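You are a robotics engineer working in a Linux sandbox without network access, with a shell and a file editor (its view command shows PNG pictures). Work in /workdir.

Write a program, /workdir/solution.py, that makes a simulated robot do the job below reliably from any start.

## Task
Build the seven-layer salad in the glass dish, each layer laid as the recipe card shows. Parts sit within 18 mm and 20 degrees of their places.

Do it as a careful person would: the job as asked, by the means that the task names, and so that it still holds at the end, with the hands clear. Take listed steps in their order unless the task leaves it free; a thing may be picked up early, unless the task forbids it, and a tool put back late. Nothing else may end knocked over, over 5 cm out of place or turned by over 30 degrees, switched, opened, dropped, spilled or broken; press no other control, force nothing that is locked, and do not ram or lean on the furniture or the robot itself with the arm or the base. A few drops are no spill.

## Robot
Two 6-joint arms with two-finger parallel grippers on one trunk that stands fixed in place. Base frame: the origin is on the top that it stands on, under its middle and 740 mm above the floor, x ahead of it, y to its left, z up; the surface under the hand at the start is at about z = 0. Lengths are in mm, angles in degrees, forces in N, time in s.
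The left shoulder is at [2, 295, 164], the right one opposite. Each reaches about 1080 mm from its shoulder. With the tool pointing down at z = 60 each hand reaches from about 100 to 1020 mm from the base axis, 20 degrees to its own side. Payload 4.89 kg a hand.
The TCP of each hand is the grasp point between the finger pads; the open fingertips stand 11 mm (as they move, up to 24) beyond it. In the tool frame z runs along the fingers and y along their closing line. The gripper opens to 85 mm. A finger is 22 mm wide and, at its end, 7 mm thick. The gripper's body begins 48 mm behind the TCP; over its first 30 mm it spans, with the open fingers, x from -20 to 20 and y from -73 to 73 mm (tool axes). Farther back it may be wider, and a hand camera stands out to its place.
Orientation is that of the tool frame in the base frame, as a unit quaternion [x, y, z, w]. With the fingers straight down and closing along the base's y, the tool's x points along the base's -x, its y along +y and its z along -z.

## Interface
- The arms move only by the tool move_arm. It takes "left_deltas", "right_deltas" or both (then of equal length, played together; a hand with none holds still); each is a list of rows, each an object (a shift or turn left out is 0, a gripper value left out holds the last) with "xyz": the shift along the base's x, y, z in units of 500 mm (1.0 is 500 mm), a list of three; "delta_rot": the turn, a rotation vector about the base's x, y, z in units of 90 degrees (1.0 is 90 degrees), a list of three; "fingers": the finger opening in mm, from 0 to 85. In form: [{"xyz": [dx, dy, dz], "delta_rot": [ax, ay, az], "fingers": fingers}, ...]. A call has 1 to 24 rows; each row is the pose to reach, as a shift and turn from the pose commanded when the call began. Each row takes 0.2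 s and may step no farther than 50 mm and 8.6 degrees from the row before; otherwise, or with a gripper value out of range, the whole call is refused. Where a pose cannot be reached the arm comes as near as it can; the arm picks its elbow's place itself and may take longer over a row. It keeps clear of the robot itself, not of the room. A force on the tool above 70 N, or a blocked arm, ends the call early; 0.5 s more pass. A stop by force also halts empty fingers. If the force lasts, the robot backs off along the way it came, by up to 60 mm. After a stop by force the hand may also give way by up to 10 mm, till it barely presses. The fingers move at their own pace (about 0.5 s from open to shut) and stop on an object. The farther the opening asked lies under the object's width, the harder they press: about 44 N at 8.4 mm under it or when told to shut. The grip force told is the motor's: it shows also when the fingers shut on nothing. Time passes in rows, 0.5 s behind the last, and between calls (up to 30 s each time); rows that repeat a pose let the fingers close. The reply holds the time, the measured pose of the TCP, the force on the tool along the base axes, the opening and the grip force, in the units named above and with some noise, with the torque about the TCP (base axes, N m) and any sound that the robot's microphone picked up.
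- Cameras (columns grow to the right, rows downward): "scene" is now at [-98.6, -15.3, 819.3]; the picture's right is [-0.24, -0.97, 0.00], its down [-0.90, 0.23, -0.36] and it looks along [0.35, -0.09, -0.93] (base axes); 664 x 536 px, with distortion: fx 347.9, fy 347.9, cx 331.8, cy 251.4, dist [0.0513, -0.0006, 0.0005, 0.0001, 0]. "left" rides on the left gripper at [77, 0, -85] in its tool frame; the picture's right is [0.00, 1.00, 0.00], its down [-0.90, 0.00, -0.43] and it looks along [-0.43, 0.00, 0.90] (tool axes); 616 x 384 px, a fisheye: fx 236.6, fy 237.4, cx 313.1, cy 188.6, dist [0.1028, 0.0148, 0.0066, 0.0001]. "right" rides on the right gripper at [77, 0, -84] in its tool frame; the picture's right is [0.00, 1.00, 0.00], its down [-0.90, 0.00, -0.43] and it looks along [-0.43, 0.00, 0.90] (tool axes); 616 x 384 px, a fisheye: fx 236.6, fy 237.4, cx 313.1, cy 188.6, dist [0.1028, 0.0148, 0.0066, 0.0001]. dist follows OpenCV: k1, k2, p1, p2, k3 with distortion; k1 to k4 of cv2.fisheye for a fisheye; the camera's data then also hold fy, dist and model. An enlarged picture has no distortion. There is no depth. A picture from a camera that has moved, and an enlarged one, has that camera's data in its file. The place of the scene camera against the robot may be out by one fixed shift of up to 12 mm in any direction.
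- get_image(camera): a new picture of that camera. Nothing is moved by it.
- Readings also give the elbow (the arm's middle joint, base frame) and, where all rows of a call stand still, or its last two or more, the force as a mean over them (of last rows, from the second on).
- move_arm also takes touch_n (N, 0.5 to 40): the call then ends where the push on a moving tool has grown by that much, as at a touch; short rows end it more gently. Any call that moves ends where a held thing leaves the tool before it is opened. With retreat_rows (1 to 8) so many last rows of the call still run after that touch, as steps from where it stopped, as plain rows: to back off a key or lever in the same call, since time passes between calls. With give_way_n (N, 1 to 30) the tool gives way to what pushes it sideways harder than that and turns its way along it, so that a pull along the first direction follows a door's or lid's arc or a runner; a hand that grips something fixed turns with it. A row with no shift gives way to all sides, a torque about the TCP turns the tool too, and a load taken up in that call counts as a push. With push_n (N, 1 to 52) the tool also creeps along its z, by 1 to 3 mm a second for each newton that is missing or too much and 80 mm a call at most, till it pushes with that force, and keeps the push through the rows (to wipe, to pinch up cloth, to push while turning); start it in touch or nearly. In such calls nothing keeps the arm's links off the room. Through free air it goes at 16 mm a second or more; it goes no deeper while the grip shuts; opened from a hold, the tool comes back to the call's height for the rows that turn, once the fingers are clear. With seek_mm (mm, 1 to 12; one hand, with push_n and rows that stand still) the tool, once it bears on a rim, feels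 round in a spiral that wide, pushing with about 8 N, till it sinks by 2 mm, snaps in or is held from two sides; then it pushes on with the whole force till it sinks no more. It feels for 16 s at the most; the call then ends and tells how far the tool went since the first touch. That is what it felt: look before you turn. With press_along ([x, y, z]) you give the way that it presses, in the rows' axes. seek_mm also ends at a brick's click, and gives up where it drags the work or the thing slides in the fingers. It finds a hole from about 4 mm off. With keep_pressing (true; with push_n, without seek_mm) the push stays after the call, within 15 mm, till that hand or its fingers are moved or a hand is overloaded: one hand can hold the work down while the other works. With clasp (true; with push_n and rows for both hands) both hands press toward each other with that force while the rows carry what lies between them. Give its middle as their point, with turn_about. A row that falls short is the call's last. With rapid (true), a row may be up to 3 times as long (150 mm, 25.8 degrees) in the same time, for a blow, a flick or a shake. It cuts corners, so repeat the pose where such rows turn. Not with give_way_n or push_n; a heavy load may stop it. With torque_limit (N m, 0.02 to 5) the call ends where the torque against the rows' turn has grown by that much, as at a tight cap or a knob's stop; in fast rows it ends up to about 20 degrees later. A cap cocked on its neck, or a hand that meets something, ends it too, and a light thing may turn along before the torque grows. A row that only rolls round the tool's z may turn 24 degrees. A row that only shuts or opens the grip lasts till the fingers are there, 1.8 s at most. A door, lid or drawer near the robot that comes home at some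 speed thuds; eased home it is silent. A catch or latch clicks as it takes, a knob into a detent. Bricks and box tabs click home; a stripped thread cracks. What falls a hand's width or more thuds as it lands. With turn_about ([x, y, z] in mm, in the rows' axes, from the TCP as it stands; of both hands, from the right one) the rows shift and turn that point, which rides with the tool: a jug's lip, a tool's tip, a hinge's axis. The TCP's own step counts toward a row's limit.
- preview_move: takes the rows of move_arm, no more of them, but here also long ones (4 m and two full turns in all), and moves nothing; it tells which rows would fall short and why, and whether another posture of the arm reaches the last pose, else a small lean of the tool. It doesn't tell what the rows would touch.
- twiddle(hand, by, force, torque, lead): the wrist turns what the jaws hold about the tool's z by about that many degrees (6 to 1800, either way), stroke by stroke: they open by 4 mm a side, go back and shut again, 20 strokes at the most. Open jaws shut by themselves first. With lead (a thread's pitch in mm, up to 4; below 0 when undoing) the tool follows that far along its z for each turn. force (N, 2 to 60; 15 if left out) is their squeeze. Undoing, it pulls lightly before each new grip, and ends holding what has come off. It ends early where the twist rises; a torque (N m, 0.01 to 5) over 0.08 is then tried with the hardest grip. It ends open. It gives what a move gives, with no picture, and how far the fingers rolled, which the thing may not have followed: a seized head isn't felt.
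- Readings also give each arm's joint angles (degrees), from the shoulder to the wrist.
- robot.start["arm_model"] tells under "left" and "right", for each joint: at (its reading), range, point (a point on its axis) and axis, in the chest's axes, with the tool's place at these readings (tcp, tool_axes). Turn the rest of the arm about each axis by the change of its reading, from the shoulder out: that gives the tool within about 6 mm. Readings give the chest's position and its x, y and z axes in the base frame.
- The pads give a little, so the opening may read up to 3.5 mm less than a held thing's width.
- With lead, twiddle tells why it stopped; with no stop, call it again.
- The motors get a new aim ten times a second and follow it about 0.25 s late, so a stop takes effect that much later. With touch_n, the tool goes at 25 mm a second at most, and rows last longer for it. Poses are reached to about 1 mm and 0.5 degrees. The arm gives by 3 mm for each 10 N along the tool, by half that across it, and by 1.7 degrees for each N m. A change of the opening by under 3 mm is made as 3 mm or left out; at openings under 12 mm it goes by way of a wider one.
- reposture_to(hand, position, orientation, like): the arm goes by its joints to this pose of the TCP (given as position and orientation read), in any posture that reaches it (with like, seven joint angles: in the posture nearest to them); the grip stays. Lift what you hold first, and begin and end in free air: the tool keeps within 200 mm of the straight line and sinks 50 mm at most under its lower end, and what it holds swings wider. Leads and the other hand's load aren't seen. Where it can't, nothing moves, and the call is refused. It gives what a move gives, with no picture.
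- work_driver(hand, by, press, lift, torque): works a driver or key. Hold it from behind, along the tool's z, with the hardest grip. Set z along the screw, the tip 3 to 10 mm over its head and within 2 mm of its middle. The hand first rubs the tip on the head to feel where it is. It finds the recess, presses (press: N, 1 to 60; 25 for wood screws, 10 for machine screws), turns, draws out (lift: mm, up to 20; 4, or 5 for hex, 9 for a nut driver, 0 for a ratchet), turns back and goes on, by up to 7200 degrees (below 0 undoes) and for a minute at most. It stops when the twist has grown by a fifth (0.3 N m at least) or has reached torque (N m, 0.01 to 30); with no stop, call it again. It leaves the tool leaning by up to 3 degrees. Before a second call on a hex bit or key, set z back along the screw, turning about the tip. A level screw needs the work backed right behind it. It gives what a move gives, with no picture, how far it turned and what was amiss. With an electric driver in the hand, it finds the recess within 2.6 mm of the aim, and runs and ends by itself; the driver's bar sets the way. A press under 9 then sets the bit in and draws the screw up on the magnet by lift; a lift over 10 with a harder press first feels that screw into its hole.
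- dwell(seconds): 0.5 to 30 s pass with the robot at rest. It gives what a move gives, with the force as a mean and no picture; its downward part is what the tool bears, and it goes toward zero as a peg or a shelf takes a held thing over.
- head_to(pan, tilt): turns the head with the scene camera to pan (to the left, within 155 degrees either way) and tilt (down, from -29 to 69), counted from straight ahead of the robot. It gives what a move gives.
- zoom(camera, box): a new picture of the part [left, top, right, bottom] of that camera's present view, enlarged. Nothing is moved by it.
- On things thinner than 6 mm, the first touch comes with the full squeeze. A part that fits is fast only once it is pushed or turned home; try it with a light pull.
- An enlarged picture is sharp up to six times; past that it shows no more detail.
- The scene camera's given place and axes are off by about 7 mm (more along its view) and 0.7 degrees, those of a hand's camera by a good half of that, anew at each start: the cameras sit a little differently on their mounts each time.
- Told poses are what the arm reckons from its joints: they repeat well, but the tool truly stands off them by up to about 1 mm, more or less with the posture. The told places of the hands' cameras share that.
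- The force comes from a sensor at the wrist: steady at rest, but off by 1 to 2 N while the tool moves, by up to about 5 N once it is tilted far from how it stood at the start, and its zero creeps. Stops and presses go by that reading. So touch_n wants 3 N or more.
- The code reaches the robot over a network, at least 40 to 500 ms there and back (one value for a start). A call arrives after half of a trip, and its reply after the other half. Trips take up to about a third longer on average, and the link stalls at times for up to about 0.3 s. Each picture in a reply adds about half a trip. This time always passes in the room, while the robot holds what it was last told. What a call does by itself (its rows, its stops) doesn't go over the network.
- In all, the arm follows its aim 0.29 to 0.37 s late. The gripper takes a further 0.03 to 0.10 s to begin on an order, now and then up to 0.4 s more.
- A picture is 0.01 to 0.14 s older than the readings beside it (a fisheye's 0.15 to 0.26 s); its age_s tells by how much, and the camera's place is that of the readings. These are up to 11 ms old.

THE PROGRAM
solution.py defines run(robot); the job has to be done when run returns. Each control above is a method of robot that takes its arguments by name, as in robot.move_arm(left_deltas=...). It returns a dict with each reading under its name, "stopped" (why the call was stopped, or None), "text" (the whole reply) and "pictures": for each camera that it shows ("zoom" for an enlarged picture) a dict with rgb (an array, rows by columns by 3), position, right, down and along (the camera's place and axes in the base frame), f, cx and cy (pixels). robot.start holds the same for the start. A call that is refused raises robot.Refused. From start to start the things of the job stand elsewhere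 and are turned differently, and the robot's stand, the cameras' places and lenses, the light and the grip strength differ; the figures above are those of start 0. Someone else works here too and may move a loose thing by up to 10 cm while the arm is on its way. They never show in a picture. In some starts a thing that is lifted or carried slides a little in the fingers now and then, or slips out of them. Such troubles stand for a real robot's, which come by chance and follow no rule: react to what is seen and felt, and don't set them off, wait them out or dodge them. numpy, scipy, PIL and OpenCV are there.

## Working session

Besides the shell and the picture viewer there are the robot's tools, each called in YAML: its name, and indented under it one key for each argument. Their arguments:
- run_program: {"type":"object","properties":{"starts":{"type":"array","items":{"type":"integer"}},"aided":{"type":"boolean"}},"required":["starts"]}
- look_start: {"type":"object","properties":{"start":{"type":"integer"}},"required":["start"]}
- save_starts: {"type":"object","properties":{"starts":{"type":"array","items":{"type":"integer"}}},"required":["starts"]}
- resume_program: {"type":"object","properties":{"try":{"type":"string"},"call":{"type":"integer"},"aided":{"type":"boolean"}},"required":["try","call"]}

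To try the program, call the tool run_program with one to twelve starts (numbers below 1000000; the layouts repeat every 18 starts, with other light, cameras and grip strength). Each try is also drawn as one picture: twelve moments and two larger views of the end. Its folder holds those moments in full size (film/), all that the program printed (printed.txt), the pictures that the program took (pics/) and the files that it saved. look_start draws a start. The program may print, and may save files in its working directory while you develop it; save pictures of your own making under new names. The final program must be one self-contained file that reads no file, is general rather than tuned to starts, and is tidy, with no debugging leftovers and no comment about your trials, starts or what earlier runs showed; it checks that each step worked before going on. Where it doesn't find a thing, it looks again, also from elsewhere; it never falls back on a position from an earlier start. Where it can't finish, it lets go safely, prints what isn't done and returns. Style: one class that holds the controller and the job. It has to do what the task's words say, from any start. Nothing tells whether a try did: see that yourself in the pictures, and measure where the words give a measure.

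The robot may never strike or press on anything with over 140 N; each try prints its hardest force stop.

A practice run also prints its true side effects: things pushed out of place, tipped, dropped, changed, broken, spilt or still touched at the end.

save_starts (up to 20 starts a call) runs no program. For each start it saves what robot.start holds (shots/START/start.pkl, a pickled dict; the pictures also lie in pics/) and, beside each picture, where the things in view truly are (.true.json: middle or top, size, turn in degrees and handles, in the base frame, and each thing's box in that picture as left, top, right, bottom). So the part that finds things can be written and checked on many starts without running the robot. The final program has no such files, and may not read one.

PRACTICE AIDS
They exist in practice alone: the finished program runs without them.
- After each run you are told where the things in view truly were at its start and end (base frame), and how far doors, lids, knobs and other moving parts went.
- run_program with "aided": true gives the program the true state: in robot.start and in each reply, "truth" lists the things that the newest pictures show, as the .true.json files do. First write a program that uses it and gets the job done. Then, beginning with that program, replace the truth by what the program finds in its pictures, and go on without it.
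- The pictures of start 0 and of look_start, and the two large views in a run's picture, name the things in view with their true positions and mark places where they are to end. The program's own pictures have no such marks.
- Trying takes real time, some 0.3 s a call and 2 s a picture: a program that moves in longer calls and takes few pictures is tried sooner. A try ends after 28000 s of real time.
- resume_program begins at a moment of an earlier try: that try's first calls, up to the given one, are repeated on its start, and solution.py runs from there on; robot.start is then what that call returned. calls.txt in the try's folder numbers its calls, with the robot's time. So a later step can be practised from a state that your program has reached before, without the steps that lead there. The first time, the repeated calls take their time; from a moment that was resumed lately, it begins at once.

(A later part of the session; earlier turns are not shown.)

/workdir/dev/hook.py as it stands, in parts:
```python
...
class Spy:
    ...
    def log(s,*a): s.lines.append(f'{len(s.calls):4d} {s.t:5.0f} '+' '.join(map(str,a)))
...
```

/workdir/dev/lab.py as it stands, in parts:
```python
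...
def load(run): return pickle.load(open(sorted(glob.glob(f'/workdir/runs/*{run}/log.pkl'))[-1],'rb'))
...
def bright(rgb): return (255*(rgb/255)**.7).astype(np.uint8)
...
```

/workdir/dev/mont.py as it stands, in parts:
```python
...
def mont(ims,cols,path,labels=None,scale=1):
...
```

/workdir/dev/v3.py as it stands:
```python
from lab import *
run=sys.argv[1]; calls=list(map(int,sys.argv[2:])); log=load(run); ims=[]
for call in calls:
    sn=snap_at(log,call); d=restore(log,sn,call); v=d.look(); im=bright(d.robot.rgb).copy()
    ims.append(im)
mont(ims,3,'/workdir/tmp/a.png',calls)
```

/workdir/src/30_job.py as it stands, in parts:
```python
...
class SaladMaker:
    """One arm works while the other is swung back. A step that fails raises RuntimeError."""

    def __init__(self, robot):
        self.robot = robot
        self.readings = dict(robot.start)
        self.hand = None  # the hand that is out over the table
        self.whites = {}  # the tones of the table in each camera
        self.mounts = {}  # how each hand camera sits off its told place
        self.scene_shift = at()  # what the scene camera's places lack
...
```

run_program:
  starts: [1016,1017,1018,1019,1020,1021,1022,1023]
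  aided: true

```text
start 1016: the program ran to its end; ended at 822 s after 607 calls; force stops 0; side effects: salad bacon1 broken; salad bacon2 broken; picture: runs/015_start1016/film.png
truly, at the start (base frame, mm): glass dish middle [261.0, 15.0, 40.0], turned -160.0 degrees; iceberg slab middle [409.0, 354.0, 22.0], turned -109.0 degrees; cauliflower slice middle [421.0, 138.0, 18.0], turned 78.0 degrees; cauliflower slice middle [264.0, 154.0, 18.0], turned -97.0 degrees; onion slice middle [425.0, -132.0, 17.0], turned 32.0 degrees; onion slice middle [272.0, -112.0, 14.0], turned 93.0 degrees; celery stick middle [328.0, 318.0, 18.0], turned -91.0 degrees; celery stick middle [272.0, 419.0, 17.0], turned -80.0 degrees; pea pod middle [327.0, -197.0, 18.0], turned 55.0 degrees; pea pod middle [246.0, -300.0, 18.0], turned -88.0 degrees; pea pod middle [237.0, -370.0, 18.0], turned 110.0 degrees; cheddar slice middle [436.0, -323.0, 16.0], turned 28.0 degrees; bacon rasher middle [325.0, -305.0, 16.0], turned -89.0 degrees; bacon rasher middle [131.0, 202.0, 4.0], turned -150.0 degrees; recipe card middle [590.0, 39.0, 133.0], turned -93.0 degrees; prep board middle [319.0, 270.0, 6.0], turned -90.0 degrees
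truly, at the end (base frame, mm): glass dish middle [261.0, 15.0, 40.0], turned -160.0 degrees; iceberg slab middle [260.0, 15.0, 16.0], turned -160.0 degrees; cauliflower slice middle [295.0, 27.0, 32.0], turned 18.0 degrees; cauliflower slice middle [229.0, 5.0, 32.0], turned 18.0 degrees; onion slice middle [227.0, 5.0, 42.0], turned 83.0 degrees; celery stick middle [267.0, -2.0, 53.0], turned -160.0 degrees; celery stick middle [253.0, 32.0, 53.0], turned -160.0 degrees; pea pod middle [222.0, 2.0, 64.0], turned 20.0 degrees; pea pod middle [302.0, 30.0, 64.0], turned -160.0 degrees; pea pod middle [262.0, 15.0, 64.0], turned -160.0 degrees; cheddar slice middle [261.0, 12.0, 74.0], turned 20.0 degrees; bacon rasher middle [256.0, 28.0, 82.0], turned -161.0 degrees; bacon rasher middle [267.0, 0.0, 82.0], turned -161.0 degrees
Setback: the celery does not go down into the dish.
Setback: the fingers missed the pea pod.
Setback: the fingers missed the bacon.
Setback: the fingers missed the bacon.
Setback: the fingers missed the bacon.

start 1017: the program ran to its end; ended at 526 s after 448 calls; force stops 0; side effects: none; picture: runs/015_start1017/film.png
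truly, at the start (base frame, mm): glass dish middle [200.0, 17.0, 40.0], turned -3.0 degrees; iceberg slab middle [386.0, 435.0, 22.0], turned 21.0 degrees; cauliflower slice middle [339.0, 280.0, 18.0], turned -114.0 degrees; cauliflower slice middle [395.0, 178.0, 15.0], turned -9.0 degrees; onion slice middle [305.0, -114.0, 17.0], turned 22.0 degrees; onion slice middle [211.0, -115.0, 17.0], turned 123.0 degrees; celery stick middle [278.0, 368.0, 18.0], turned -91.0 degrees; celery stick middle [223.0, 362.0, 18.0], turned -89.0 degrees; pea pod middle [199.0, -223.0, 18.0], turned -91.0 degrees; pea pod middle [203.0, -277.0, 18.0], turned -83.0 degrees; pea pod middle [212.0, -351.0, 18.0], turned 34.0 degrees; cheddar slice middle [387.0, -341.0, 16.0], turned 35.0 degrees; bacon rasher middle [282.0, -276.0, 16.0], turned -84.0 degrees; bacon rasher middle [5.0, 193.0, 4.0], turned -103.0 degrees; recipe card middle [558.0, 99.0, 133.0], turned -90.0 degrees; prep board middle [273.0, -232.0, 6.0], turned -85.0 degrees
truly, at the end (base frame, mm): glass dish middle [200.0, 17.0, 40.0], turned -3.0 degrees; iceberg slab middle [201.0, 17.0, 16.0], turned -5.0 degrees; cauliflower slice middle [165.0, 19.0, 32.0], turned -5.0 degrees; cauliflower slice middle [237.0, 15.0, 32.0], turned -5.0 degrees; onion slice middle [235.0, 16.0, 42.0], turned 18.0 degrees; onion slice middle [165.0, 19.0, 42.0], turned 79.0 degrees; celery stick middle [200.0, 34.0, 53.0], turned -3.0 degrees; celery stick middle [198.0, -1.0, 53.0], turned -3.0 degrees; pea pod middle [159.0, 20.0, 64.0], turned -4.0 degrees; pea pod middle [242.0, 15.0, 64.0], turned -4.0 degrees; pea pod middle [201.0, 17.0, 64.0], turned -4.0 degrees; cheddar slice middle [200.0, 18.0, 74.0], turned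 -3.0 degrees; bacon rasher middle [201.0, 36.0, 82.0], turned -3.0 degrees; bacon rasher middle [199.0, -1.0, 82.0], turned 177.0 degrees

start 1018: the program ran to its end; ended at 520 s after 441 calls; force stops 0; side effects: none; picture: runs/015_start1018/film.png
truly, at the start (base frame, mm): glass dish middle [293.0, 21.0, 40.0], turned -92.0 degrees; iceberg slab middle [428.0, 328.0, 22.0], turned 175.0 degrees; cauliflower slice middle [386.0, 178.0, 18.0], turned -70.0 degrees; cauliflower slice middle [303.0, 184.0, 18.0], turned -86.0 degrees; onion slice middle [347.0, -177.0, 17.0], turned -4.0 degrees; onion slice middle [398.0, -256.0, 17.0], turned 23.0 degrees; celery stick middle [328.0, 318.0, 18.0], turned -91.0 degrees; celery stick middle [273.0, 312.0, 18.0], turned -89.0 degrees; pea pod middle [276.0, -187.0, 18.0], turned 5.0 degrees; pea pod middle [239.0, -295.0, 18.0], turned -87.0 degrees; pea pod middle [263.0, -363.0, 18.0], turned 173.0 degrees; cheddar slice middle [399.0, -395.0, 16.0], turned -67.0 degrees; bacon rasher middle [318.0, -299.0, 16.0], turned -88.0 degrees; bacon rasher middle [164.0, 134.0, 4.0], turned -100.0 degrees; recipe card middle [549.0, -62.0, 133.0], turned -89.0 degrees; prep board middle [312.0, -254.0, 6.0], turned -89.0 degrees
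truly, at the end (base frame, mm): glass dish middle [293.0, 21.0, 40.0], turned -92.0 degrees; iceberg slab middle [293.0, 16.0, 16.0], turned 88.0 degrees; cauliflower slice middle [291.0, -19.0, 32.0], turned -94.0 degrees; cauliflower slice middle [295.0, 54.0, 32.0], turned -94.0 degrees; onion slice middle [295.0, 56.0, 42.0], turned -6.0 degrees; onion slice middle [291.0, -17.0, 42.0], turned 61.0 degrees; celery stick middle [278.0, 22.0, 53.0], turned -93.0 degrees; celery stick middle [312.0, 20.0, 53.0], turned -93.0 degrees; pea pod middle [294.0, 64.0, 64.0], turned 88.0 degrees; pea pod middle [290.0, -19.0, 64.0], turned -93.0 degrees; pea pod middle [293.0, 21.0, 64.0], turned 87.0 degrees; cheddar slice middle [291.0, 20.0, 74.0], turned -92.0 degrees; bacon rasher middle [311.0, 21.0, 82.0], turned -92.0 degrees; bacon rasher middle [276.0, 22.0, 82.0], turned -92.0 degrees

start 1019: the program ran to its end; ended at 840 s after 605 calls; force stops 0; side effects: salad bacon1 broken; salad bacon2 broken; picture: runs/015_start1019/film.png
truly, at the start (base frame, mm): glass dish middle [251.0, -81.0, 40.0], turned -26.0 degrees; iceberg slab middle [438.0, 242.0, 22.0], turned -28.0 degrees; cauliflower slice middle [402.0, 107.0, 18.0], turned -20.0 degrees; cauliflower slice middle [267.0, 78.0, 18.0], turned -125.0 degrees; onion slice middle [366.0, -250.0, 17.0], turned -46.0 degrees; onion slice middle [227.0, -253.0, 17.0], turned 58.0 degrees; celery stick middle [328.0, 218.0, 18.0], turned -91.0 degrees; celery stick middle [235.0, 225.0, 18.0], turned -61.0 degrees; pea pod middle [245.0, -323.0, 18.0], turned -98.0 degrees; pea pod middle [328.0, -479.0, 18.0], turned 108.0 degrees; pea pod middle [253.0, -375.0, 18.0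], turned -126.0 degrees; cheddar slice middle [396.0, -386.0, 16.0], turned -93.0 degrees; bacon rasher middle [322.0, -384.0, 16.0], turned -91.0 degrees; bacon rasher middle [146.0, 239.0, 4.0], turned -106.0 degrees; recipe card middle [595.0, -50.0, 133.0], turned -91.0 degrees; prep board middle [317.0, -339.0, 6.0], turned -92.0 degrees
truly, at the end (base frame, mm): glass dish middle [251.0, -81.0, 40.0], turned -26.0 degrees; iceberg slab middle [253.0, -81.0, 16.0], turned -26.0 degrees; cauliflower slice middle [283.0, -96.0, 32.0], turned -27.0 degrees; cauliflower slice middle [220.0, -65.0, 32.0], turned -24.0 degrees; onion slice middle [220.0, -66.0, 42.0], turned 33.0 degrees; celery stick middle [245.0, -97.0, 53.0], turned -26.0 degrees; celery stick middle [260.0, -64.0, 53.0], turned -26.0 degrees; pea pod middle [214.0, -61.0, 64.0], turned 154.0 degrees; pea pod middle [251.0, -80.0, 64.0], turned 155.0 degrees; cheddar slice middle [251.0, -81.0, 74.0], turned -26.0 degrees; bacon rasher middle [233.0, -95.0, 91.0], turned -26.0 degrees; bacon rasher middle [221.0, -85.0, 83.0], turned -26.0 degrees
Setback: the left hand has no free grip on the bacon.
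Setback: the two views of the bacon do not agree.
Setback: the two views of the bacon do not agree.
Setback: the two views of the bacon do not agree.
Setback: the right hand has no free grip on the bacon.
Setback: the right hand has no free grip on the bacon.
Setback: the two views of the bacon do not agree.
Setback: the two views of the bacon do not agree.
Not done: the bacon layer and those above it.

start 1020: the program ran to its end; ended at 913 s after 676 calls; force stops 0; side effects: salad bacon1 broken; picture: runs/015_start1020/film.png
truly, at the start (base frame, mm): glass dish middle [251.0, -84.0, 40.0], turned 8.0 degrees; iceberg slab middle [431.0, 208.0, 22.0], turned 167.0 degrees; cauliflower slice middle [350.0, 75.0, 18.0], turned 86.0 degrees; cauliflower slice middle [255.0, 50.0, 18.0], turned 59.0 degrees; onion slice middle [432.0, -233.0, 17.0], turned 64.0 degrees; onion slice middle [300.0, -225.0, 17.0], turned -102.0 degrees; celery stick middle [320.0, 318.0, 17.0], turned 100.0 degrees; celery stick middle [273.0, 212.0, 18.0], turned -89.0 degrees; pea pod middle [246.0, -346.0, 18.0], turned -96.0 degrees; pea pod middle [246.0, -400.0, 18.0], turned -88.0 degrees; pea pod middle [322.0, -426.0, 18.0], turned 176.0 degrees; cheddar slice middle [442.0, -390.0, 15.0], turned -33.0 degrees; bacon rasher middle [337.0, -305.0, 16.0], turned -1.0 degrees; bacon rasher middle [91.0, 154.0, 4.0], turned 58.0 degrees; recipe card middle [586.0, -71.0, 133.0], turned -89.0 degrees; prep board middle [319.0, -360.0, 6.0], turned -90.0 degrees
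truly, at the end (base frame, mm): glass dish middle [251.0, -84.0, 40.0], turned 8.0 degrees; iceberg slab middle [252.0, -85.0, 16.0], turned -172.0 degrees; cauliflower slice middle [216.0, -90.0, 32.0], turned 7.0 degrees; onion slice middle [215.0, -88.0, 42.0], turned -94.0 degrees; celery stick middle [248.0, -67.0, 53.0], turned -172.0 degrees; celery stick middle [254.0, -101.0, 53.0], turned -172.0 degrees; pea pod middle [289.0, -73.0, 64.0], turned -166.0 degrees; pea pod middle [252.0, -85.0, 64.0], turned -172.0 degrees; pea pod middle [210.0, -94.0, 64.0], turned -172.0 degrees; cheddar slice middle [250.0, -90.0, 74.0], turned 14.0 degrees; bacon rasher middle [248.0, -64.0, 82.0], turned 8.0 degrees; bacon rasher middle [253.0, -110.0, 82.0], turned 15.0 degrees
Setback: the pea pod slipped out.
Setback: the pea pod does not go down into the dish.
Setback: the right hand has no free grip on the bacon.
Setback: the right hand has no free grip on the bacon.
Setback: the left hand has no free grip on the bacon.
Setback: the left hand has no free grip on the bacon.
Setback: the right hand has no free grip on the bacon.
Not done: the bacon layer and those above it.

start 1021: the program ran to its end; ended at 713 s after 677 calls; force stops 0; side effects: none; picture: runs/015_start1021/film.png
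truly, at the start (base frame, mm): glass dish middle [346.0, -66.0, 40.0], turned -88.0 degrees; iceberg slab middle [415.0, 313.0, 22.0], turned 9.0 degrees; cauliflower slice middle [404.0, 116.0, 18.0], turned 74.0 degrees; cauliflower slice middle [285.0, 125.0, 18.0], turned 9.0 degrees; onion slice middle [405.0, -234.0, 17.0], turned 174.0 degrees; onion slice middle [225.0, -276.0, 17.0], turned -21.0 degrees; celery stick middle [318.0, 242.0, 18.0], turned -85.0 degrees; celery stick middle [264.0, 231.0, 18.0], turned -83.0 degrees; pea pod middle [259.0, -367.0, 18.0], turned 38.0 degrees; pea pod middle [281.0, -523.0, 6.0], turned -85.0 degrees; pea pod middle [367.0, -499.0, 18.0], turned -97.0 degrees; cheddar slice middle [437.0, -389.0, 16.0], turned -129.0 degrees; bacon rasher middle [325.0, -405.0, 16.0], turned -89.0 degrees; bacon rasher middle [170.0, 304.0, 13.0], turned -153.0 degrees; recipe card middle [565.0, -85.0, 133.0], turned -93.0 degrees; prep board middle [319.0, -360.0, 6.0], turned -90.0 degrees
truly, at the end (base frame, mm): glass dish middle [346.0, -67.0, 40.0], turned -88.0 degrees; iceberg slab middle [345.0, -68.0, 16.0], turned -88.0 degrees; cauliflower slice middle [346.0, -31.0, 32.0], turned -87.0 degrees; cauliflower slice middle [346.0, -103.0, 32.0], turned -88.0 degrees; onion slice middle [347.0, -102.0, 42.0], turned -153.0 degrees; onion slice middle [344.0, -31.0, 42.0], turned -19.0 degrees; celery stick middle [328.0, -66.0, 53.0], turned -88.0 degrees; celery stick middle [364.0, -64.0, 53.0], turned -88.0 degrees; pea pod middle [346.0, -110.0, 64.0], turned 92.0 degrees; pea pod middle [280.0, -528.0, 6.0], turned -82.0 degrees; pea pod middle [342.0, -22.0, 64.0], turned -89.0 degrees; cheddar slice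 middle [437.0, -389.0, 16.0], turned -129.0 degrees; bacon rasher middle [325.0, -405.0, 16.0], turned -89.0 degrees; bacon rasher middle [170.0, 304.0, 13.0], turned -153.0 degrees
Setback: the lettuce slipped out.
Setback: the cauliflower cannot be brought to the dish.
Setback: the right hand has no free grip on the cauliflower.
Setback: the pea pod slipped out.
Setback: a finger met something beside the pea pod.
Setback: the pea pod slipped out.
Setback: the fingers missed the pea pod.
Setback: the pea pod slipped out.
Setback: the pea pod slipped out.
Setback: the fingers missed the pea pod.
Setback: the pea pod slipped out.
Setback: the fingers missed the pea pod.
Setback: the fingers missed the pea pod.
Setback: the pea pod slipped out.
Not done: the pea pod layer and those above it.

start 1022: the program ran to its end; ended at 725 s after 533 calls; force stops 0; side effects: none; picture: runs/015_start1022/film.png
truly, at the start (base frame, mm): glass dish middle [237.0, -38.0, 40.0], turned -86.0 degrees; iceberg slab middle [392.0, 275.0, 21.0], turned 26.0 degrees; cauliflower slice middle [335.0, 128.0, 18.0], turned -70.0 degrees; cauliflower slice middle [241.0, 135.0, 18.0], turned 48.0 degrees; onion slice middle [339.0, -187.0, 17.0], turned -163.0 degrees; onion slice middle [175.0, -216.0, 17.0], turned -177.0 degrees; celery stick middle [183.0, 304.0, 18.0], turned 91.0 degrees; celery stick middle [223.0, 262.0, 18.0], turned -89.0 degrees; pea pod middle [181.0, -284.0, 18.0], turned -75.0 degrees; pea pod middle [196.0, -350.0, 18.0], turned -88.0 degrees; pea pod middle [226.0, -432.0, 18.0], turned -167.0 degrees; cheddar slice middle [352.0, -313.0, 16.0], turned 72.0 degrees; bacon rasher middle [275.0, -355.0, 16.0], turned -89.0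 degrees; bacon rasher middle [-33.0, 135.0, 4.0], turned 118.0 degrees; recipe card middle [519.0, -58.0, 133.0], turned -90.0 degrees; prep board middle [269.0, -310.0, 6.0], turned -90.0 degrees
truly, at the end (base frame, mm): glass dish middle [237.0, -39.0, 40.0], turned -86.0 degrees; iceberg slab middle [238.0, -38.0, 16.0], turned 94.0 degrees; cauliflower slice middle [235.0, -3.0, 32.0], turned -87.0 degrees; cauliflower slice middle [240.0, -77.0, 32.0], turned -81.0 degrees; celery stick middle [255.0, -37.0, 53.0], turned 93.0 degrees; celery stick middle [219.0, -40.0, 53.0], turned -86.0 degrees; pea pod middle [233.0, 3.0, 64.0], turned -86.0 degrees; pea pod middle [242.0, -83.0, 64.0], turned -86.0 degrees; cheddar slice middle [238.0, -39.0, 74.0], turned 93.0 degrees; bacon rasher middle [255.0, -37.0, 82.0], turned -86.0 degrees; bacon rasher middle [219.0, -39.0, 82.0], turned 94.0 degrees

start 1023: the program ran to its end; ended at 554 s after 365 calls; force stops 0; side effects: none; picture: runs/015_start1023/film.png
truly, at the start (base frame, mm): glass dish middle [260.0, -48.0, 40.0], turned 0.0 degrees; iceberg slab middle [388.0, 312.0, 21.0], turned -12.0 degrees; cauliflower slice middle [301.0, 83.0, 18.0], turned 48.0 degrees; cauliflower slice middle [391.0, 192.0, 15.0], turned -129.0 degrees; onion slice middle [338.0, -193.0, 17.0], turned -116.0 degrees; onion slice middle [245.0, -239.0, 17.0], turned 9.0 degrees; celery stick middle [230.0, 348.0, 6.0], turned 1.0 degrees; celery stick middle [219.0, 233.0, 18.0], turned -89.0 degrees; pea pod middle [202.0, -310.0, 18.0], turned -90.0 degrees; pea pod middle [208.0, -364.0, 18.0], turned -82.0 degrees; pea pod middle [204.0, -429.0, 18.0], turned -50.0 degrees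; cheddar slice middle [361.0, -353.0, 16.0], turned -85.0 degrees; bacon rasher middle [292.0, -429.0, 16.0], turned 104.0 degrees; bacon rasher middle [124.0, 245.0, 12.0], turned -18.0 degrees; recipe card middle [547.0, -31.0, 133.0], turned -89.0 degrees; prep board middle [276.0, -317.0, 6.0], turned -84.0 degrees
truly, at the end (base frame, mm): glass dish middle [260.0, -48.0, 40.0], turned 0.0 degrees; iceberg slab middle [260.0, -48.0, 16.0], turned 0.0 degrees; cauliflower slice middle [224.0, -48.0, 32.0], turned -2.0 degrees; cauliflower slice middle [296.0, -48.0, 32.0], turned 1.0 degrees; onion slice middle [224.0, -48.0, 42.0], turned -116.0 degrees; onion slice middle [296.0, -48.0, 43.0], turned 9.0 degrees; celery stick middle [230.0, 348.0, 6.0], turned 1.0 degrees; celery stick middle [260.0, -66.0, 53.0], turned 0.0 degrees; pea pod middle [202.0, -310.0, 18.0], turned -90.0 degrees; pea pod middle [208.0, -364.0, 18.0], turned -82.0 degrees; pea pod middle [204.0, -429.0, 18.0], turned -50.0 degrees; cheddar slice middle [361.0, -353.0, 16.0], turned -85.0 degrees; bacon rasher middle [292.0, -429.0, 16.0], turned 104.0 degrees; bacon rasher middle [124.0, 245.0, 12.0], turned -18.0 degrees
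Setback: the cauliflower is no longer where it was seen.
Setback: the right hand has no free grip on the celery.
Setback: the right hand has no free grip on the celery.
Setback: the right hand has no free grip on the celery.
Setback: the right hand has no free grip on the celery.
Setback: the right hand has no free grip on the celery.
Setback: the right hand has no free grip on the celery.
Setback: the left hand has no free grip on the celery.
Setback: the left hand has no free grip on the celery.
Setback: the right hand has no free grip on the celery.
Setback: the right hand has no free grip on the celery.
Setback: the left hand has no free grip on the celery.
Setback: the left hand has no free grip on the celery.
Setback: the right hand has no free grip on the celery.
Setback: the right hand has no free grip on the celery.
Setback: the left hand has no free grip on the celery.
Setback: the left hand has no free grip on the celery.
Not done: the celery layer and those above it.
```

```bash
cd /workdir && f(){ awk -v n="$2" '$0 ~ "== "n {p=1} p' runs/015_start$1/trace.txt | grep -v "preview\|dish True" | sed 's/\.0\([], ]\)/\1/g; s/\. / /g; s/  */ /g; s/RuntimeError//' | cut -c1-170; }; f 1016 bacon | head -70
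```

```text
 481 651 == bacon right [125.9 198.9 13 30.9 2.3 -4.3]
 487 656 inspect True at [130.2 201.9 4 29.7 0 -0 ] ERR [-0.8 -0.1 0 ] yaw -0.3 tilt 0/0
 488 656 plan [130.2 201.9 25.9 29.7 0 0 ] hold [ -0 -0 -21.9 -0 0 0 ] open 40 0.2s
 493 666 fingers 11.5-> 15.7 23 [0.2, 1.6, 0.1] z 26.2
 496 670 held [ -0 -0 -21.9 -0 0 0 ] sup 0.26 w 15.7 f 22.3 ERR [-1.1 -0.4 0.2] yaw -0.5 tilt 0/1
 500 673 held [ -0 -0 -21.9 -0 0 0 ] sup 0.24 w 15.7 f 22.7 ERR [-0.8 0.1 0.4] yaw -0.3 tilt 0/1
 504 678 held [ -0 -0 -21.9 -0 0 0 ] sup 0.44 w 15.7 f 22.6 ERR [-0.8 -0.1 -0 ] yaw -0.3 tilt 0/1
 506 682 fingers 25.5-> 25.6 0 [0.2, 1.3, -0.1] z 104.8
 511 687 laid [ 0.1 -19.4 -0.1] ERR [ 0.3 -2.1 0 ] yaw 0.5 tilt 0/0
 511 687 == bacon right [ 324.8 -306.2 16 -89.2 0 -0 ]
 517 693 inspect True at [ 324.6 -305 16 -89.6 0 -0 ] ERR [-0.4 0 0 ] yaw -0.6 tilt 0/0
 518 693 plan [ 324.6 -305 37.9 90.4 0 0 ] hold [ 0 -0 -21.9 -180 0 0 ] open 41 0.2s
 523 703 fingers 11.5-> 14.7 18.8 [0.4, 1.7, 0] z 38.0
 526 706 held [ 0 -0 -21.9 -180 0 0 ] sup 0.20 w 14.7 f 19 ERR [-0.4 0.2 0.3] yaw -0.7 tilt 0/1
 530 710 held [ 0 -0 -21.9 -180 0 0 ] sup 0.42 w 14.7 f 19 ERR [0.4 0.2 0.1] yaw -0.2 tilt 0/1
 534 714 held [ 0 -0 -21.9 -180 0 0 ] sup 0.26 w 14.7 f 19.1 ERR [-0.1 0 -0 ] yaw 0.3 tilt 0/1
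 536 719 fingers 25.5-> 25.9 0.1 [0.2, 1.2, -0.1] z 104.9
 541 724 laid [ 0.1 -19.5 0.1] ERR [ 0.2 -2.3 0 ] yaw 0.7 tilt 0/0
 541 724 not in place [ -0.5 21.5 179.2] ERR [-2.1 3.1 -4.6] yaw -1.2 tilt 54/0
 541 724 STRAY at [ 252.9 35.1 77.4 -161.2 1.5 53.9] ERR [-2.1 3.1 -4.6] yaw -1.2 tilt 54/0
 545 735 == bacon left [ 252.9 35.1 77.4 -161.2 1.5 53.9]
 551 741 inspect True at [ 254.3 34.9 84.1 -160.6 -0.9 47.1] ERR [-0.7 2.9 2.1] yaw -0.6 tilt 47/0
 551 741 not in place [ 0.7 20.9 179.8] ERR [-0.7 2.9 2.1] yaw -0.6 tilt 47/0
 555 741 plan [252.6 40.7 105.5 19.4 0.9 -18.8] hold [ 0 1.2 -22.2 180 0 28.3] open 41 1.6s
 560 752 fingers 11.5-> 9.9 0.6 [-0.2, 0, 2.6] z 106.1
 562 755 fingers 40.5-> 40.8 0.2 [-0.2, 0.1, 1.6] z 106.1
 562 755 SETBACK ('the fingers missed the bacon')
 563 757 == bacon left [ 254.3 34.9 84.1 -160.6 -0.9 47.1]
 569 761 inspect True at [ 254 33.8 82.1 -159.7 -3.9 46.8] ERR [-1 2.8 0.1] yaw 0.3 tilt 47/0
 569 761 not in place [ 0.1 19.9 -179.3] ERR [-1 2.8 0.1] yaw 0.3 tilt 47/0
 570 761 plan [253 41 104.5 20.3 3.9 -18.7] hold [ 0 0.5 -23.5 180 0 28.1] open 41 1.7s
 574 771 move: stopped in row 6 (left hand): the force on the tool changed by as much as was asked; the commanded pose now lies on the row's line, as far along as the too
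 576 774 fingers 11.5-> 12 0 [0.1, 0.3, 1.5] z 108.0
 578 776 fingers 40.5-> 40.8 0 [0.2, 0.2, 1.5] z 107.9
 578 776 SETBACK ('the fingers missed the bacon')
 583 790 == bacon right [ 254 33.8 82.1 -159.7 -3.9 46.8]
 589 795 inspect True at [ 254.7 31.2 80.7 -160.7 -0.1 27 ] ERR [-0.3 0.2 -1.3] yaw -0.7 tilt 27/0
 589 795 not in place [ -0.1 17.2 179.7] ERR [-0.3 0.2 -1.3] yaw -0.7 tilt 27/0
 590 795 plan [253.1 35.7 105.2 19.3 0.1 -10.8] hold [ 0 -0.1 -24.9 180 0 16.2] open 41 1.9s
 595 806 fingers 11.5-> 11.2 0.1 [0.1, 0.9, 2.5] z 106.6
 597 809 fingers 40.5-> 40 0.1 [0.2, 1.2, -0.2] z 105.6
 597 809 SETBACK ('the fingers missed the bacon')
 598 811 == bacon right [ 254.7 31.2 80.7 -160.7 -0.1 27 ]
 604 815 inspect True at [ 252.9 29.4 74 -160.1 0 -0 ] ERR [-3.1 1.4 -8 ] yaw 0.9 tilt 0/0
 604 815 laid [ -2.4 16.1 -179.7] ERR [-3.1 1.4 -8 ] yaw 0.9 tilt 0/0
```

```bash
cd /workdir && grep -h "fingers 11.5" runs/01[35]_*/trace.txt | wc -l; for r in runs/01[35]_*; do echo $r $(awk '/== /{k=$4} /fingers 11.5/{ if (k=="bacon") printf "%s/%s ",$5,$6}' $r/trace.txt) " celery:" $(awk '/== /{k=$4} /fingers 11.5/{ if (k=="celery") printf "%s/%s ",$5,$6}' $r/trace.txt); done; cd dev; python3 v3.py 015_start1016 487 492 496 541 548 551
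```

```text
52
runs/013_start1009  celery:
runs/013_start1011 19.5/17.0 17.9/20.4  celery: 19.5/17.4 19.5/23.0
runs/013_start1013 19.6/21.8 18.9/22.0  celery: 19.2/17.2 18.9/16.7 19.6/19.6 19.6/19.7
runs/013_start1014 19.6/22.2 18.8/17.4  celery: 19.2/23.0 19.6/22.8 19.2/22.8
runs/015_start1016 15.7/23.0 14.7/18.8 9.9/0.6 12.0/0.0 11.2/0.1  celery: 18.9/43.4 18.4/43.6 19.5/31.0
runs/015_start1017 18.7/16.0 19.2/20.1  celery: 19.2/20.7 18.7/16.2
runs/015_start1018 19.5/17.6 19.2/22.5  celery: 18.9/22.7 19.2/23.0
runs/015_start1019 15.5/24.2 15.9/22.8 15.9/24.0 16.3/24.4 16.3/25.7  celery: 18.9/40.8 19.2/41.2
runs/015_start1020 16.7/32.4 17.3/24.4 15.3/19.1 15.6/19.7 15.3/17.1  celery: 19.0/34.8 18.4/35.2
runs/015_start1021  celery: 18.7/29.3 18.7/28.9
runs/015_start1022 19.5/17.5 19.5/17.6  celery: 20.1/17.9 19.5/18.2
runs/015_start1023  celery: 18.3/26.8Traceback (most recent call last):
  File "/workdir/dev/v3.py", line 4, in <module>
    sn=snap_at(log,call); d=restore(log,sn,call); v=d.look(); im=bright(d.robot.rgb).copy()
                                                    ~~~~~~^^
  File "<string>", line 666, in look
  File "<string>", line 659, in picture
  File "/workdir/dev/lab.py", line 13, in get_image
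    c=dict(s.log['calls'][s.i][2]); c['pictures']={a:{**p,'rgb':cv2.imdecode(p['rgb'],1)} for a,p in c['pictures'].items()}; s.rgb=list(c['pictures'].values())[0]['rgb']; return c
                                                                                                                                   ~~~~~~~~~~~~~~~~~~~~~~~~~~~~^^^
IndexError: list index out of range
```

View /workdir/tmp/a.png

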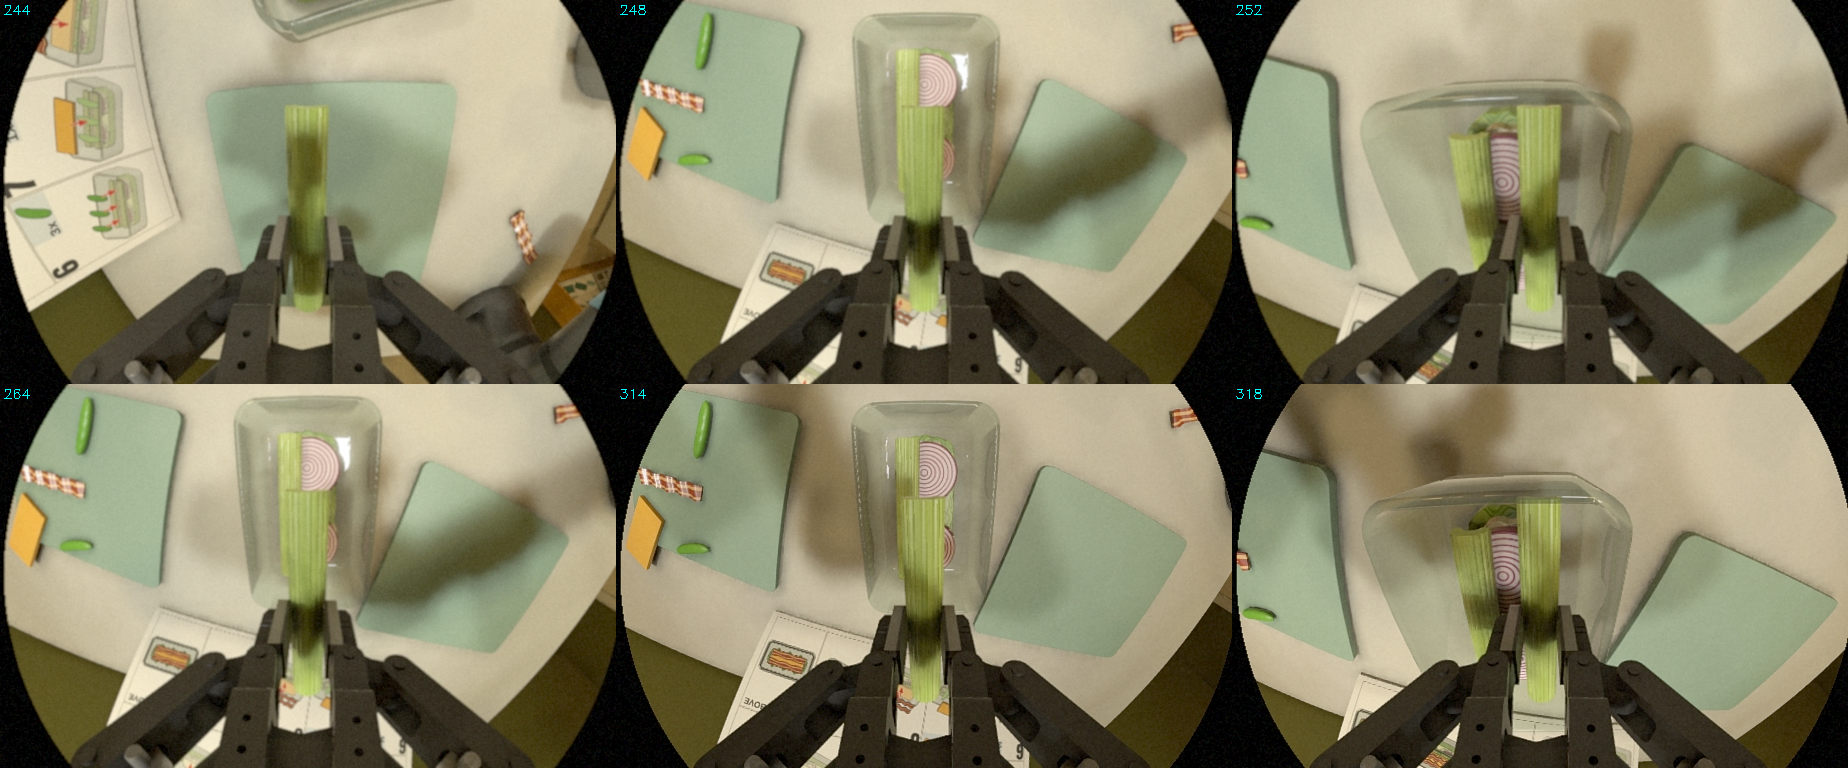

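```bash
cd /workdir && for r in runs/01[35]_*; do echo ${r: -4} $(awk '/== /{k=substr($4,1,3)} /  fingers /{ if ($6>0.7) printf "%s %s%s/%.0f ",k,substr($4,1,2)">",$5,$6}' $r/trace.txt) ; done | cut -c1-330; f(){ awk -v n="$2" '$0 ~ "== "n {p=1} p' runs/015_start$1/trace.txt | grep -v "preview\|dish True\|held" | sed 's/\.0\([], ]\)/\1/g; s/\. / /g; s/  */ /g; s/RuntimeError//' | cut -c1-130; }; f 1020 bacon | head -48
```

```text
1009 let 48>55.2/26 cau 45>51.5/17 cau 45>51.5/16 oni 47>53.6/16 oni 47>52.0/15
1011 let 48>55.8/22 cau 45>51.1/20 cau 50>56.6/20 oni 47>52.6/16 oni 47>53.0/20 cel 11>19.5/17 cel 11>19.5/23 pea 6.>15.2/21 pea 6.>14.8/21 pea 6.>15.2/18 che 50>49.5/3 bac 11>19.5/17 bac 11>17.9/20
1013 let 48>56.0/17 cau 45>52.1/14 cau 45>52.1/13 oni 47>53.2/12 oni 47>52.8/10 cel 11>19.2/17 cel 11>18.9/17 cel 11>19.6/20 cel 11>19.6/20 pea 6.>15.0/20 pea 6.>15.0/18 pea 60>65.1/11 pea 6.>15.0/20 che 50>51.1/2 bac 11>19.6/22 bac 11>18.9/22
1014 let 48>55.6/22 cau 45>51.6/16 cau 45>51.6/16 oni 47>52.8/12 oni 47>52.8/14 cel 11>19.2/23 cel 11>19.6/23 cel 11>19.2/23 pea 6.>14.8/25 pea 6.>14.8/26 pea 6.>15.1/24 che 50>51.1/2 bac 11>19.6/22 bac 11>18.8/17
1016 let 48>54.7/40 cau 45>49.3/20 cau 45>49.6/21 oni 47>51.5/20 oni 47>52.5/24 cel 11>18.9/43 cel 11>18.4/44 cel 11>19.5/31 pea 6.>14.7/34 pea 6.>14.7/36 pea 6.>14.7/36 che 50>49.3/3 bac 11>15.7/23 bac 11>14.7/19
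1017 let 48>55.6/21 cau 45>51.5/15 cau 45>51.5/16 oni 47>53.6/15 oni 47>52.8/12 cel 11>19.2/21 cel 11>18.7/16 pea 6.>14.8/24 pea 6.>14.8/21 pea 6.>15.1/21 che 50>50.7/1 bac 11>18.7/16 bac 11>19.2/20
1018 let 48>55.5/22 cau 45>51.3/21 cau 45>51.3/21 oni 47>51.9/14 oni 47>53.7/15 cel 11>18.9/23 cel 11>19.2/23 pea 6.>15.3/18 pea 6.>15.3/18 pea 6.>15.3/17 che 50>51.3/2 bac 11>19.5/18 bac 11>19.2/22
1019 let 48>54.8/38 cau 45>50.0/24 cau 45>50.0/23 oni 47>51.4/18 oni 47>51.4/22 cel 11>18.9/41 cel 11>19.2/41 pea 6.>14.8/32 pea 6.>14.8/31 pea 6.>14.8/33 che 50>49.6/2 bac 11>15.5/24 bac 11>15.9/23 bac 11>15.9/24 bac 11>16.3/24 bac 11>16.3/26
1020 let 48>55.1/32 cau 45>49.6/18 cau 45>50.7/21 oni 47>52.4/19 oni 47>52.4/19 cel 11>19.0/35 cel 11>18.4/35 pea 6.>15.0/26 pea 6.>15.0/28 pea 6.>15.0/28 pea 6.>15.0/28 pea 6.>15.0/28 che 50>49.3/3 bac 11>16.7/32 bac 11>17.3/24 bac 11>15.3/19 bac 11>15.6/20 bac 11>15.3/17
1021 let 48>49.7/4 let 48>55.2/29 cau 50>56.9/21 cau 50>56.9/22 cau 50>56.9/22 oni 47>52.1/13 oni 47>52.3/17 cel 11>18.7/29 cel 11>18.7/29 pea 6.>14.9/33 pea 6.>14.9/31 pea 6.>7.9/6 pea 6.>12.0/22 pea 6.>6.7/18 pea 6.>11.5/19 pea 6.>8.9/6 pea 60>60.7/1 pea 6.>13.2/28 pea 60>60.7/1 pea 6.>6.5/16 pea 60>62.9/7
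1022 let 48>55.5/18 cau 45>51.9/14 cau 50>57.6/14 oni 47>52.5/10 oni 47>52.8/10 cel 11>20.1/18 cel 11>19.5/18 pea 6.>15.3/18 pea 6.>15.3/18 pea 6.>15.3/18 che 50>51.3/2 bac 11>19.5/18 bac 11>19.5/18
1023 let 48>55.2/26 cau 45>51.3/20 cau 50>56.7/24 oni 47>53.1/16 oni 47>51.9/16 cel 11>18.3/27
 454 614 == bacon right [ 95 147.3 13 58.2 2.3 2.3]
 460 619 inspect True at [ 91.4 155.1 4 57.6 0 -0 ] ERR [0.4 1.1 0 ] yaw -0.4 tilt 0/0
 461 619 plan [ 91.4 155.1 25.9 57.6 0 0 ] hold [ 0 -0 -21.9 0 0 0 ] open 40 0.2s
 466 629 fingers 11.5-> 16.7 32.4 [-0.4, -1, 0.7] z 26.0
 479 644 fingers 25.5-> 25.5 0 [0.2, 0.1, 1.1] z 105.1
 484 649 not in place [ -0.8 -17.9 -0.4] ERR [0.7 0 0.9] yaw -0.7 tilt 24/0
 484 649 STRAY at [ 252.7 -102 82.9 7.3 0.6 23.8] ERR [0.7 0 0.9] yaw -0.7 tilt 24/0
 487 659 == bacon left [ 252.7 -102 82.9 7.3 0.6 23.8]
 493 664 inspect True at [ 252.9 -102 79.7 8.4 -1.6 15.9] ERR [ 0.9 0 -2.3] yaw 0.4 tilt 16/0
 493 664 not in place [ -0.7 -17.9 0.8] ERR [ 0.9 0 -2.3] yaw 0.4 tilt 16/0
 494 664 plan [ 266.4 -102.8 104.8 8.4 -1.6 6.4] hold [-14 0.1 -24.9 0 0 9.5] open 40 2.9s
 499 676 fingers 11.5-> 17.3 24.4 [0.6, -0.8, -0.2] z 105.3
 511 690 MOVED bacon rasher [253, -102, 85] 8 15 -> [253, -102, 82] 8 0 tcp [267 -95.5 107.5] -> [267.1 -95.5 107.5]
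 512 690 fingers 25.5-> 25.8 0.1 [0.6, -0.9, -0.3] z 107.5
 517 695 not in place [ 0 -18 0.7] ERR [1.4 0.6 1.6] yaw 1 tilt 18/0
 517 695 STRAY at [ 254.4 -101.4 83.6 9 -1 18.5] ERR [1.4 0.6 1.6] yaw 1 tilt 18/0
 517 695 == bacon left [ 254.4 -101.4 83.6 9 -1 18.5]
 523 700 inspect True at [ 254.9 -102.4 82 8.5 0 -0 ] ERR [ 1.9 -0.4 0 ] yaw 0.5 tilt 0/0
 523 700 laid [ 0.4 -19 0.2] ERR [ 1.9 -0.4 0 ] yaw 0.5 tilt 0/0
 527 711 == bacon right [ 337.6 -304 16 -0.9 0 -0 ]
 533 717 inspect True at [ 337.5 -304.6 16 -1.6 0 -0 ] ERR [0.5 0.4 0 ] yaw -0.6 tilt 0/0
 534 717 plan [ 337.5 -304.6 37.9 -1.6 0 0 ] hold [ -0 0 -21.9 0 0 0 ] open 40 0.2s
 539 726 fingers 11.5-> 15.3 19.1 [-1, -0.6, 0.4] z 38.0
 552 741 fingers 25.5-> 25.2 0.2 [0.7, 0.3, 0.7] z 105.5
 557 746 not in place [ 0.5 -18.5 0.2] ERR [ 1.3 -0.5 2 ] yaw -0.3 tilt 26/0
 557 746 not in place [-0.3 18.9 -0.6] ERR [-0.5 0.4 0.3] yaw -1.1 tilt 28/0
 557 746 STRAY at [248.5 -65.6 82.3 6.9 -3.2 -27.9] ERR [-0.5 0.4 0.3] yaw -1.1 tilt 28/0
 557 746 STRAY at [ 254.3 -102.5 84 7.7 1.2 25.7] ERR [ 1.3 -0.5 2 ] yaw -0.3 tilt 26/0
 560 756 == bacon left [248.5 -65.6 82.3 6.9 -3.2 -27.9]
 566 761 inspect True at [249.1 -64.3 79.2 8.1 -0.8 -21.8] ERR [ 0.1 1.7 -2.8] yaw 0.1 tilt 22/0
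 566 761 not in place [ 0.4 20 0.5] ERR [ 0.1 1.7 -2.8] yaw 0.1 tilt 22/0
 567 761 plan [276 -56.6 104.1 8.1 -0.8 -8.7] hold [-28 -0.1 -24.9 0 -0 -13.1] open 32 2.9s
 572 773 fingers 11.5-> 15.6 19.7 [0.9, -0.5, -0.3] z 104.0
 583 785 MOVED pea pod [293, -75, 64] -171 0 -> [289, -74, 64] -166 1 tcp [ 286.7 -106.5 119 ] -> [ 286.5 -107.3 110.4]
 583 785 MOVED cheddar slice [252, -84, 74] 8 0 -> [250, -90, 81] 14 22 tcp [ 286.7 -106.5 119 ] -> [ 286.5 -107.3 110.4]
 583 785 MOVED bacon rasher [253, -103, 82] 8 0 -> [253, -110, 81] 15 22 tcp [ 286.7 -106.5 119 ] -> [ 286.5 -107.3 110.4]
 584 786 MOVED cheddar slice [250, -90, 81] 14 22 -> [250, -91, 74] 14 0 tcp [ 286.5 -107.3 110.4] -> [ 286.4 -107.5 109.1]
 584 786 MOVED bacon rasher [256, -107, 91] 10 22 -> [254, -105, 90] 8 0 tcp [ 286.5 -107.3 110.4] -> [ 286.4 -107.5 109.1]
 584 786 MOVED bacon rasher [253, -110, 81] 15 22 -> [253, -111, 82] 15 0 tcp [ 286.5 -107.3 110.4] -> [ 286.4 -107.5 109.1]
 585 786 fingers 25.5-> 25.5 0.1 [0.6, -0.3, -0.4] z 109.1
 590 791 not in place [ 0 -24.4 6.7] ERR [2.7 2.4 8 ] yaw 0 tilt 0/0
 590 791 STRAY at [ 255 -101.8 82 8.6 0 -0 ] ERR [ 1 3.2 -8 ] yaw 0.6 tilt 0/0
 590 791 STRAY at [ 255.7 -108.6 90 15 0 -0 ] ERR [2.7 2.4 8 ] yaw 0 tilt 0/0
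 590 791 == bacon left [ 255.7 -108.6 90 15 0 -0 ]
 596 796 inspect True at [ 253.7 -108.7 82 14.7 0 -0 ] ERR [0.7 2.3 0 ] yaw -0.3 tilt 0/0
 596 796 laid [ -1.9 -24.3 6.4] ERR [0.7 2.3 0 ] yaw -0.3 tilt 0/0
 600 807 == bacon right [ 253.7 -108.7 82 14.7 0 -0 ]
 606 813 inspect True at [ 254.4 -111.9 74 8.4 0 -0 ] ERR [ 1.4 -0.9 -8 ] yaw -6.6 tilt 0/0
```

```bash
cd /workdir/dev && cat > v4.py <<'EOF'
# montage of the pictures nearest before the calls; RUN:CALL ..., optional crop
from lab import *
ims=[];tags=[];L={}
crop=eval(os.environ.get('CROP','None')); cols=int(os.environ.get('COLS',3))
for a in sys.argv[1:]:
    run,call=a.split(':'); call=int(call); log=L.setdefault(run,None) or load(run); L[run]=log
    while log['calls'][call-1][0]!='get_image': call-=1
    rgb=cv2.imdecode(list(log['calls'][call-1][2]['pictures'].values())[0]['rgb'],1); im=bright(rgb)
    if crop: im=cv2.resize(im[crop[1]:crop[3],crop[0]:crop[2]],None,fx=crop[4],fy=crop[4],interpolation=cv2.INTER_CUBIC)
    ims.append(im.copy()); tags.append(f'{run[-4:]}:{call}')
mont(ims,cols,'/workdir/tmp/a.png',tags)
EOF
CROP="(193,20,433,260,1.6)" COLS=4 python3 v4.py 015_start1016:541 015_start1016:548 015_start1016:551 015_start1016:604 015_start1020:484 015_start1020:490 015_start1020:493 015_start1020:557
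```

```text
(no output)
```

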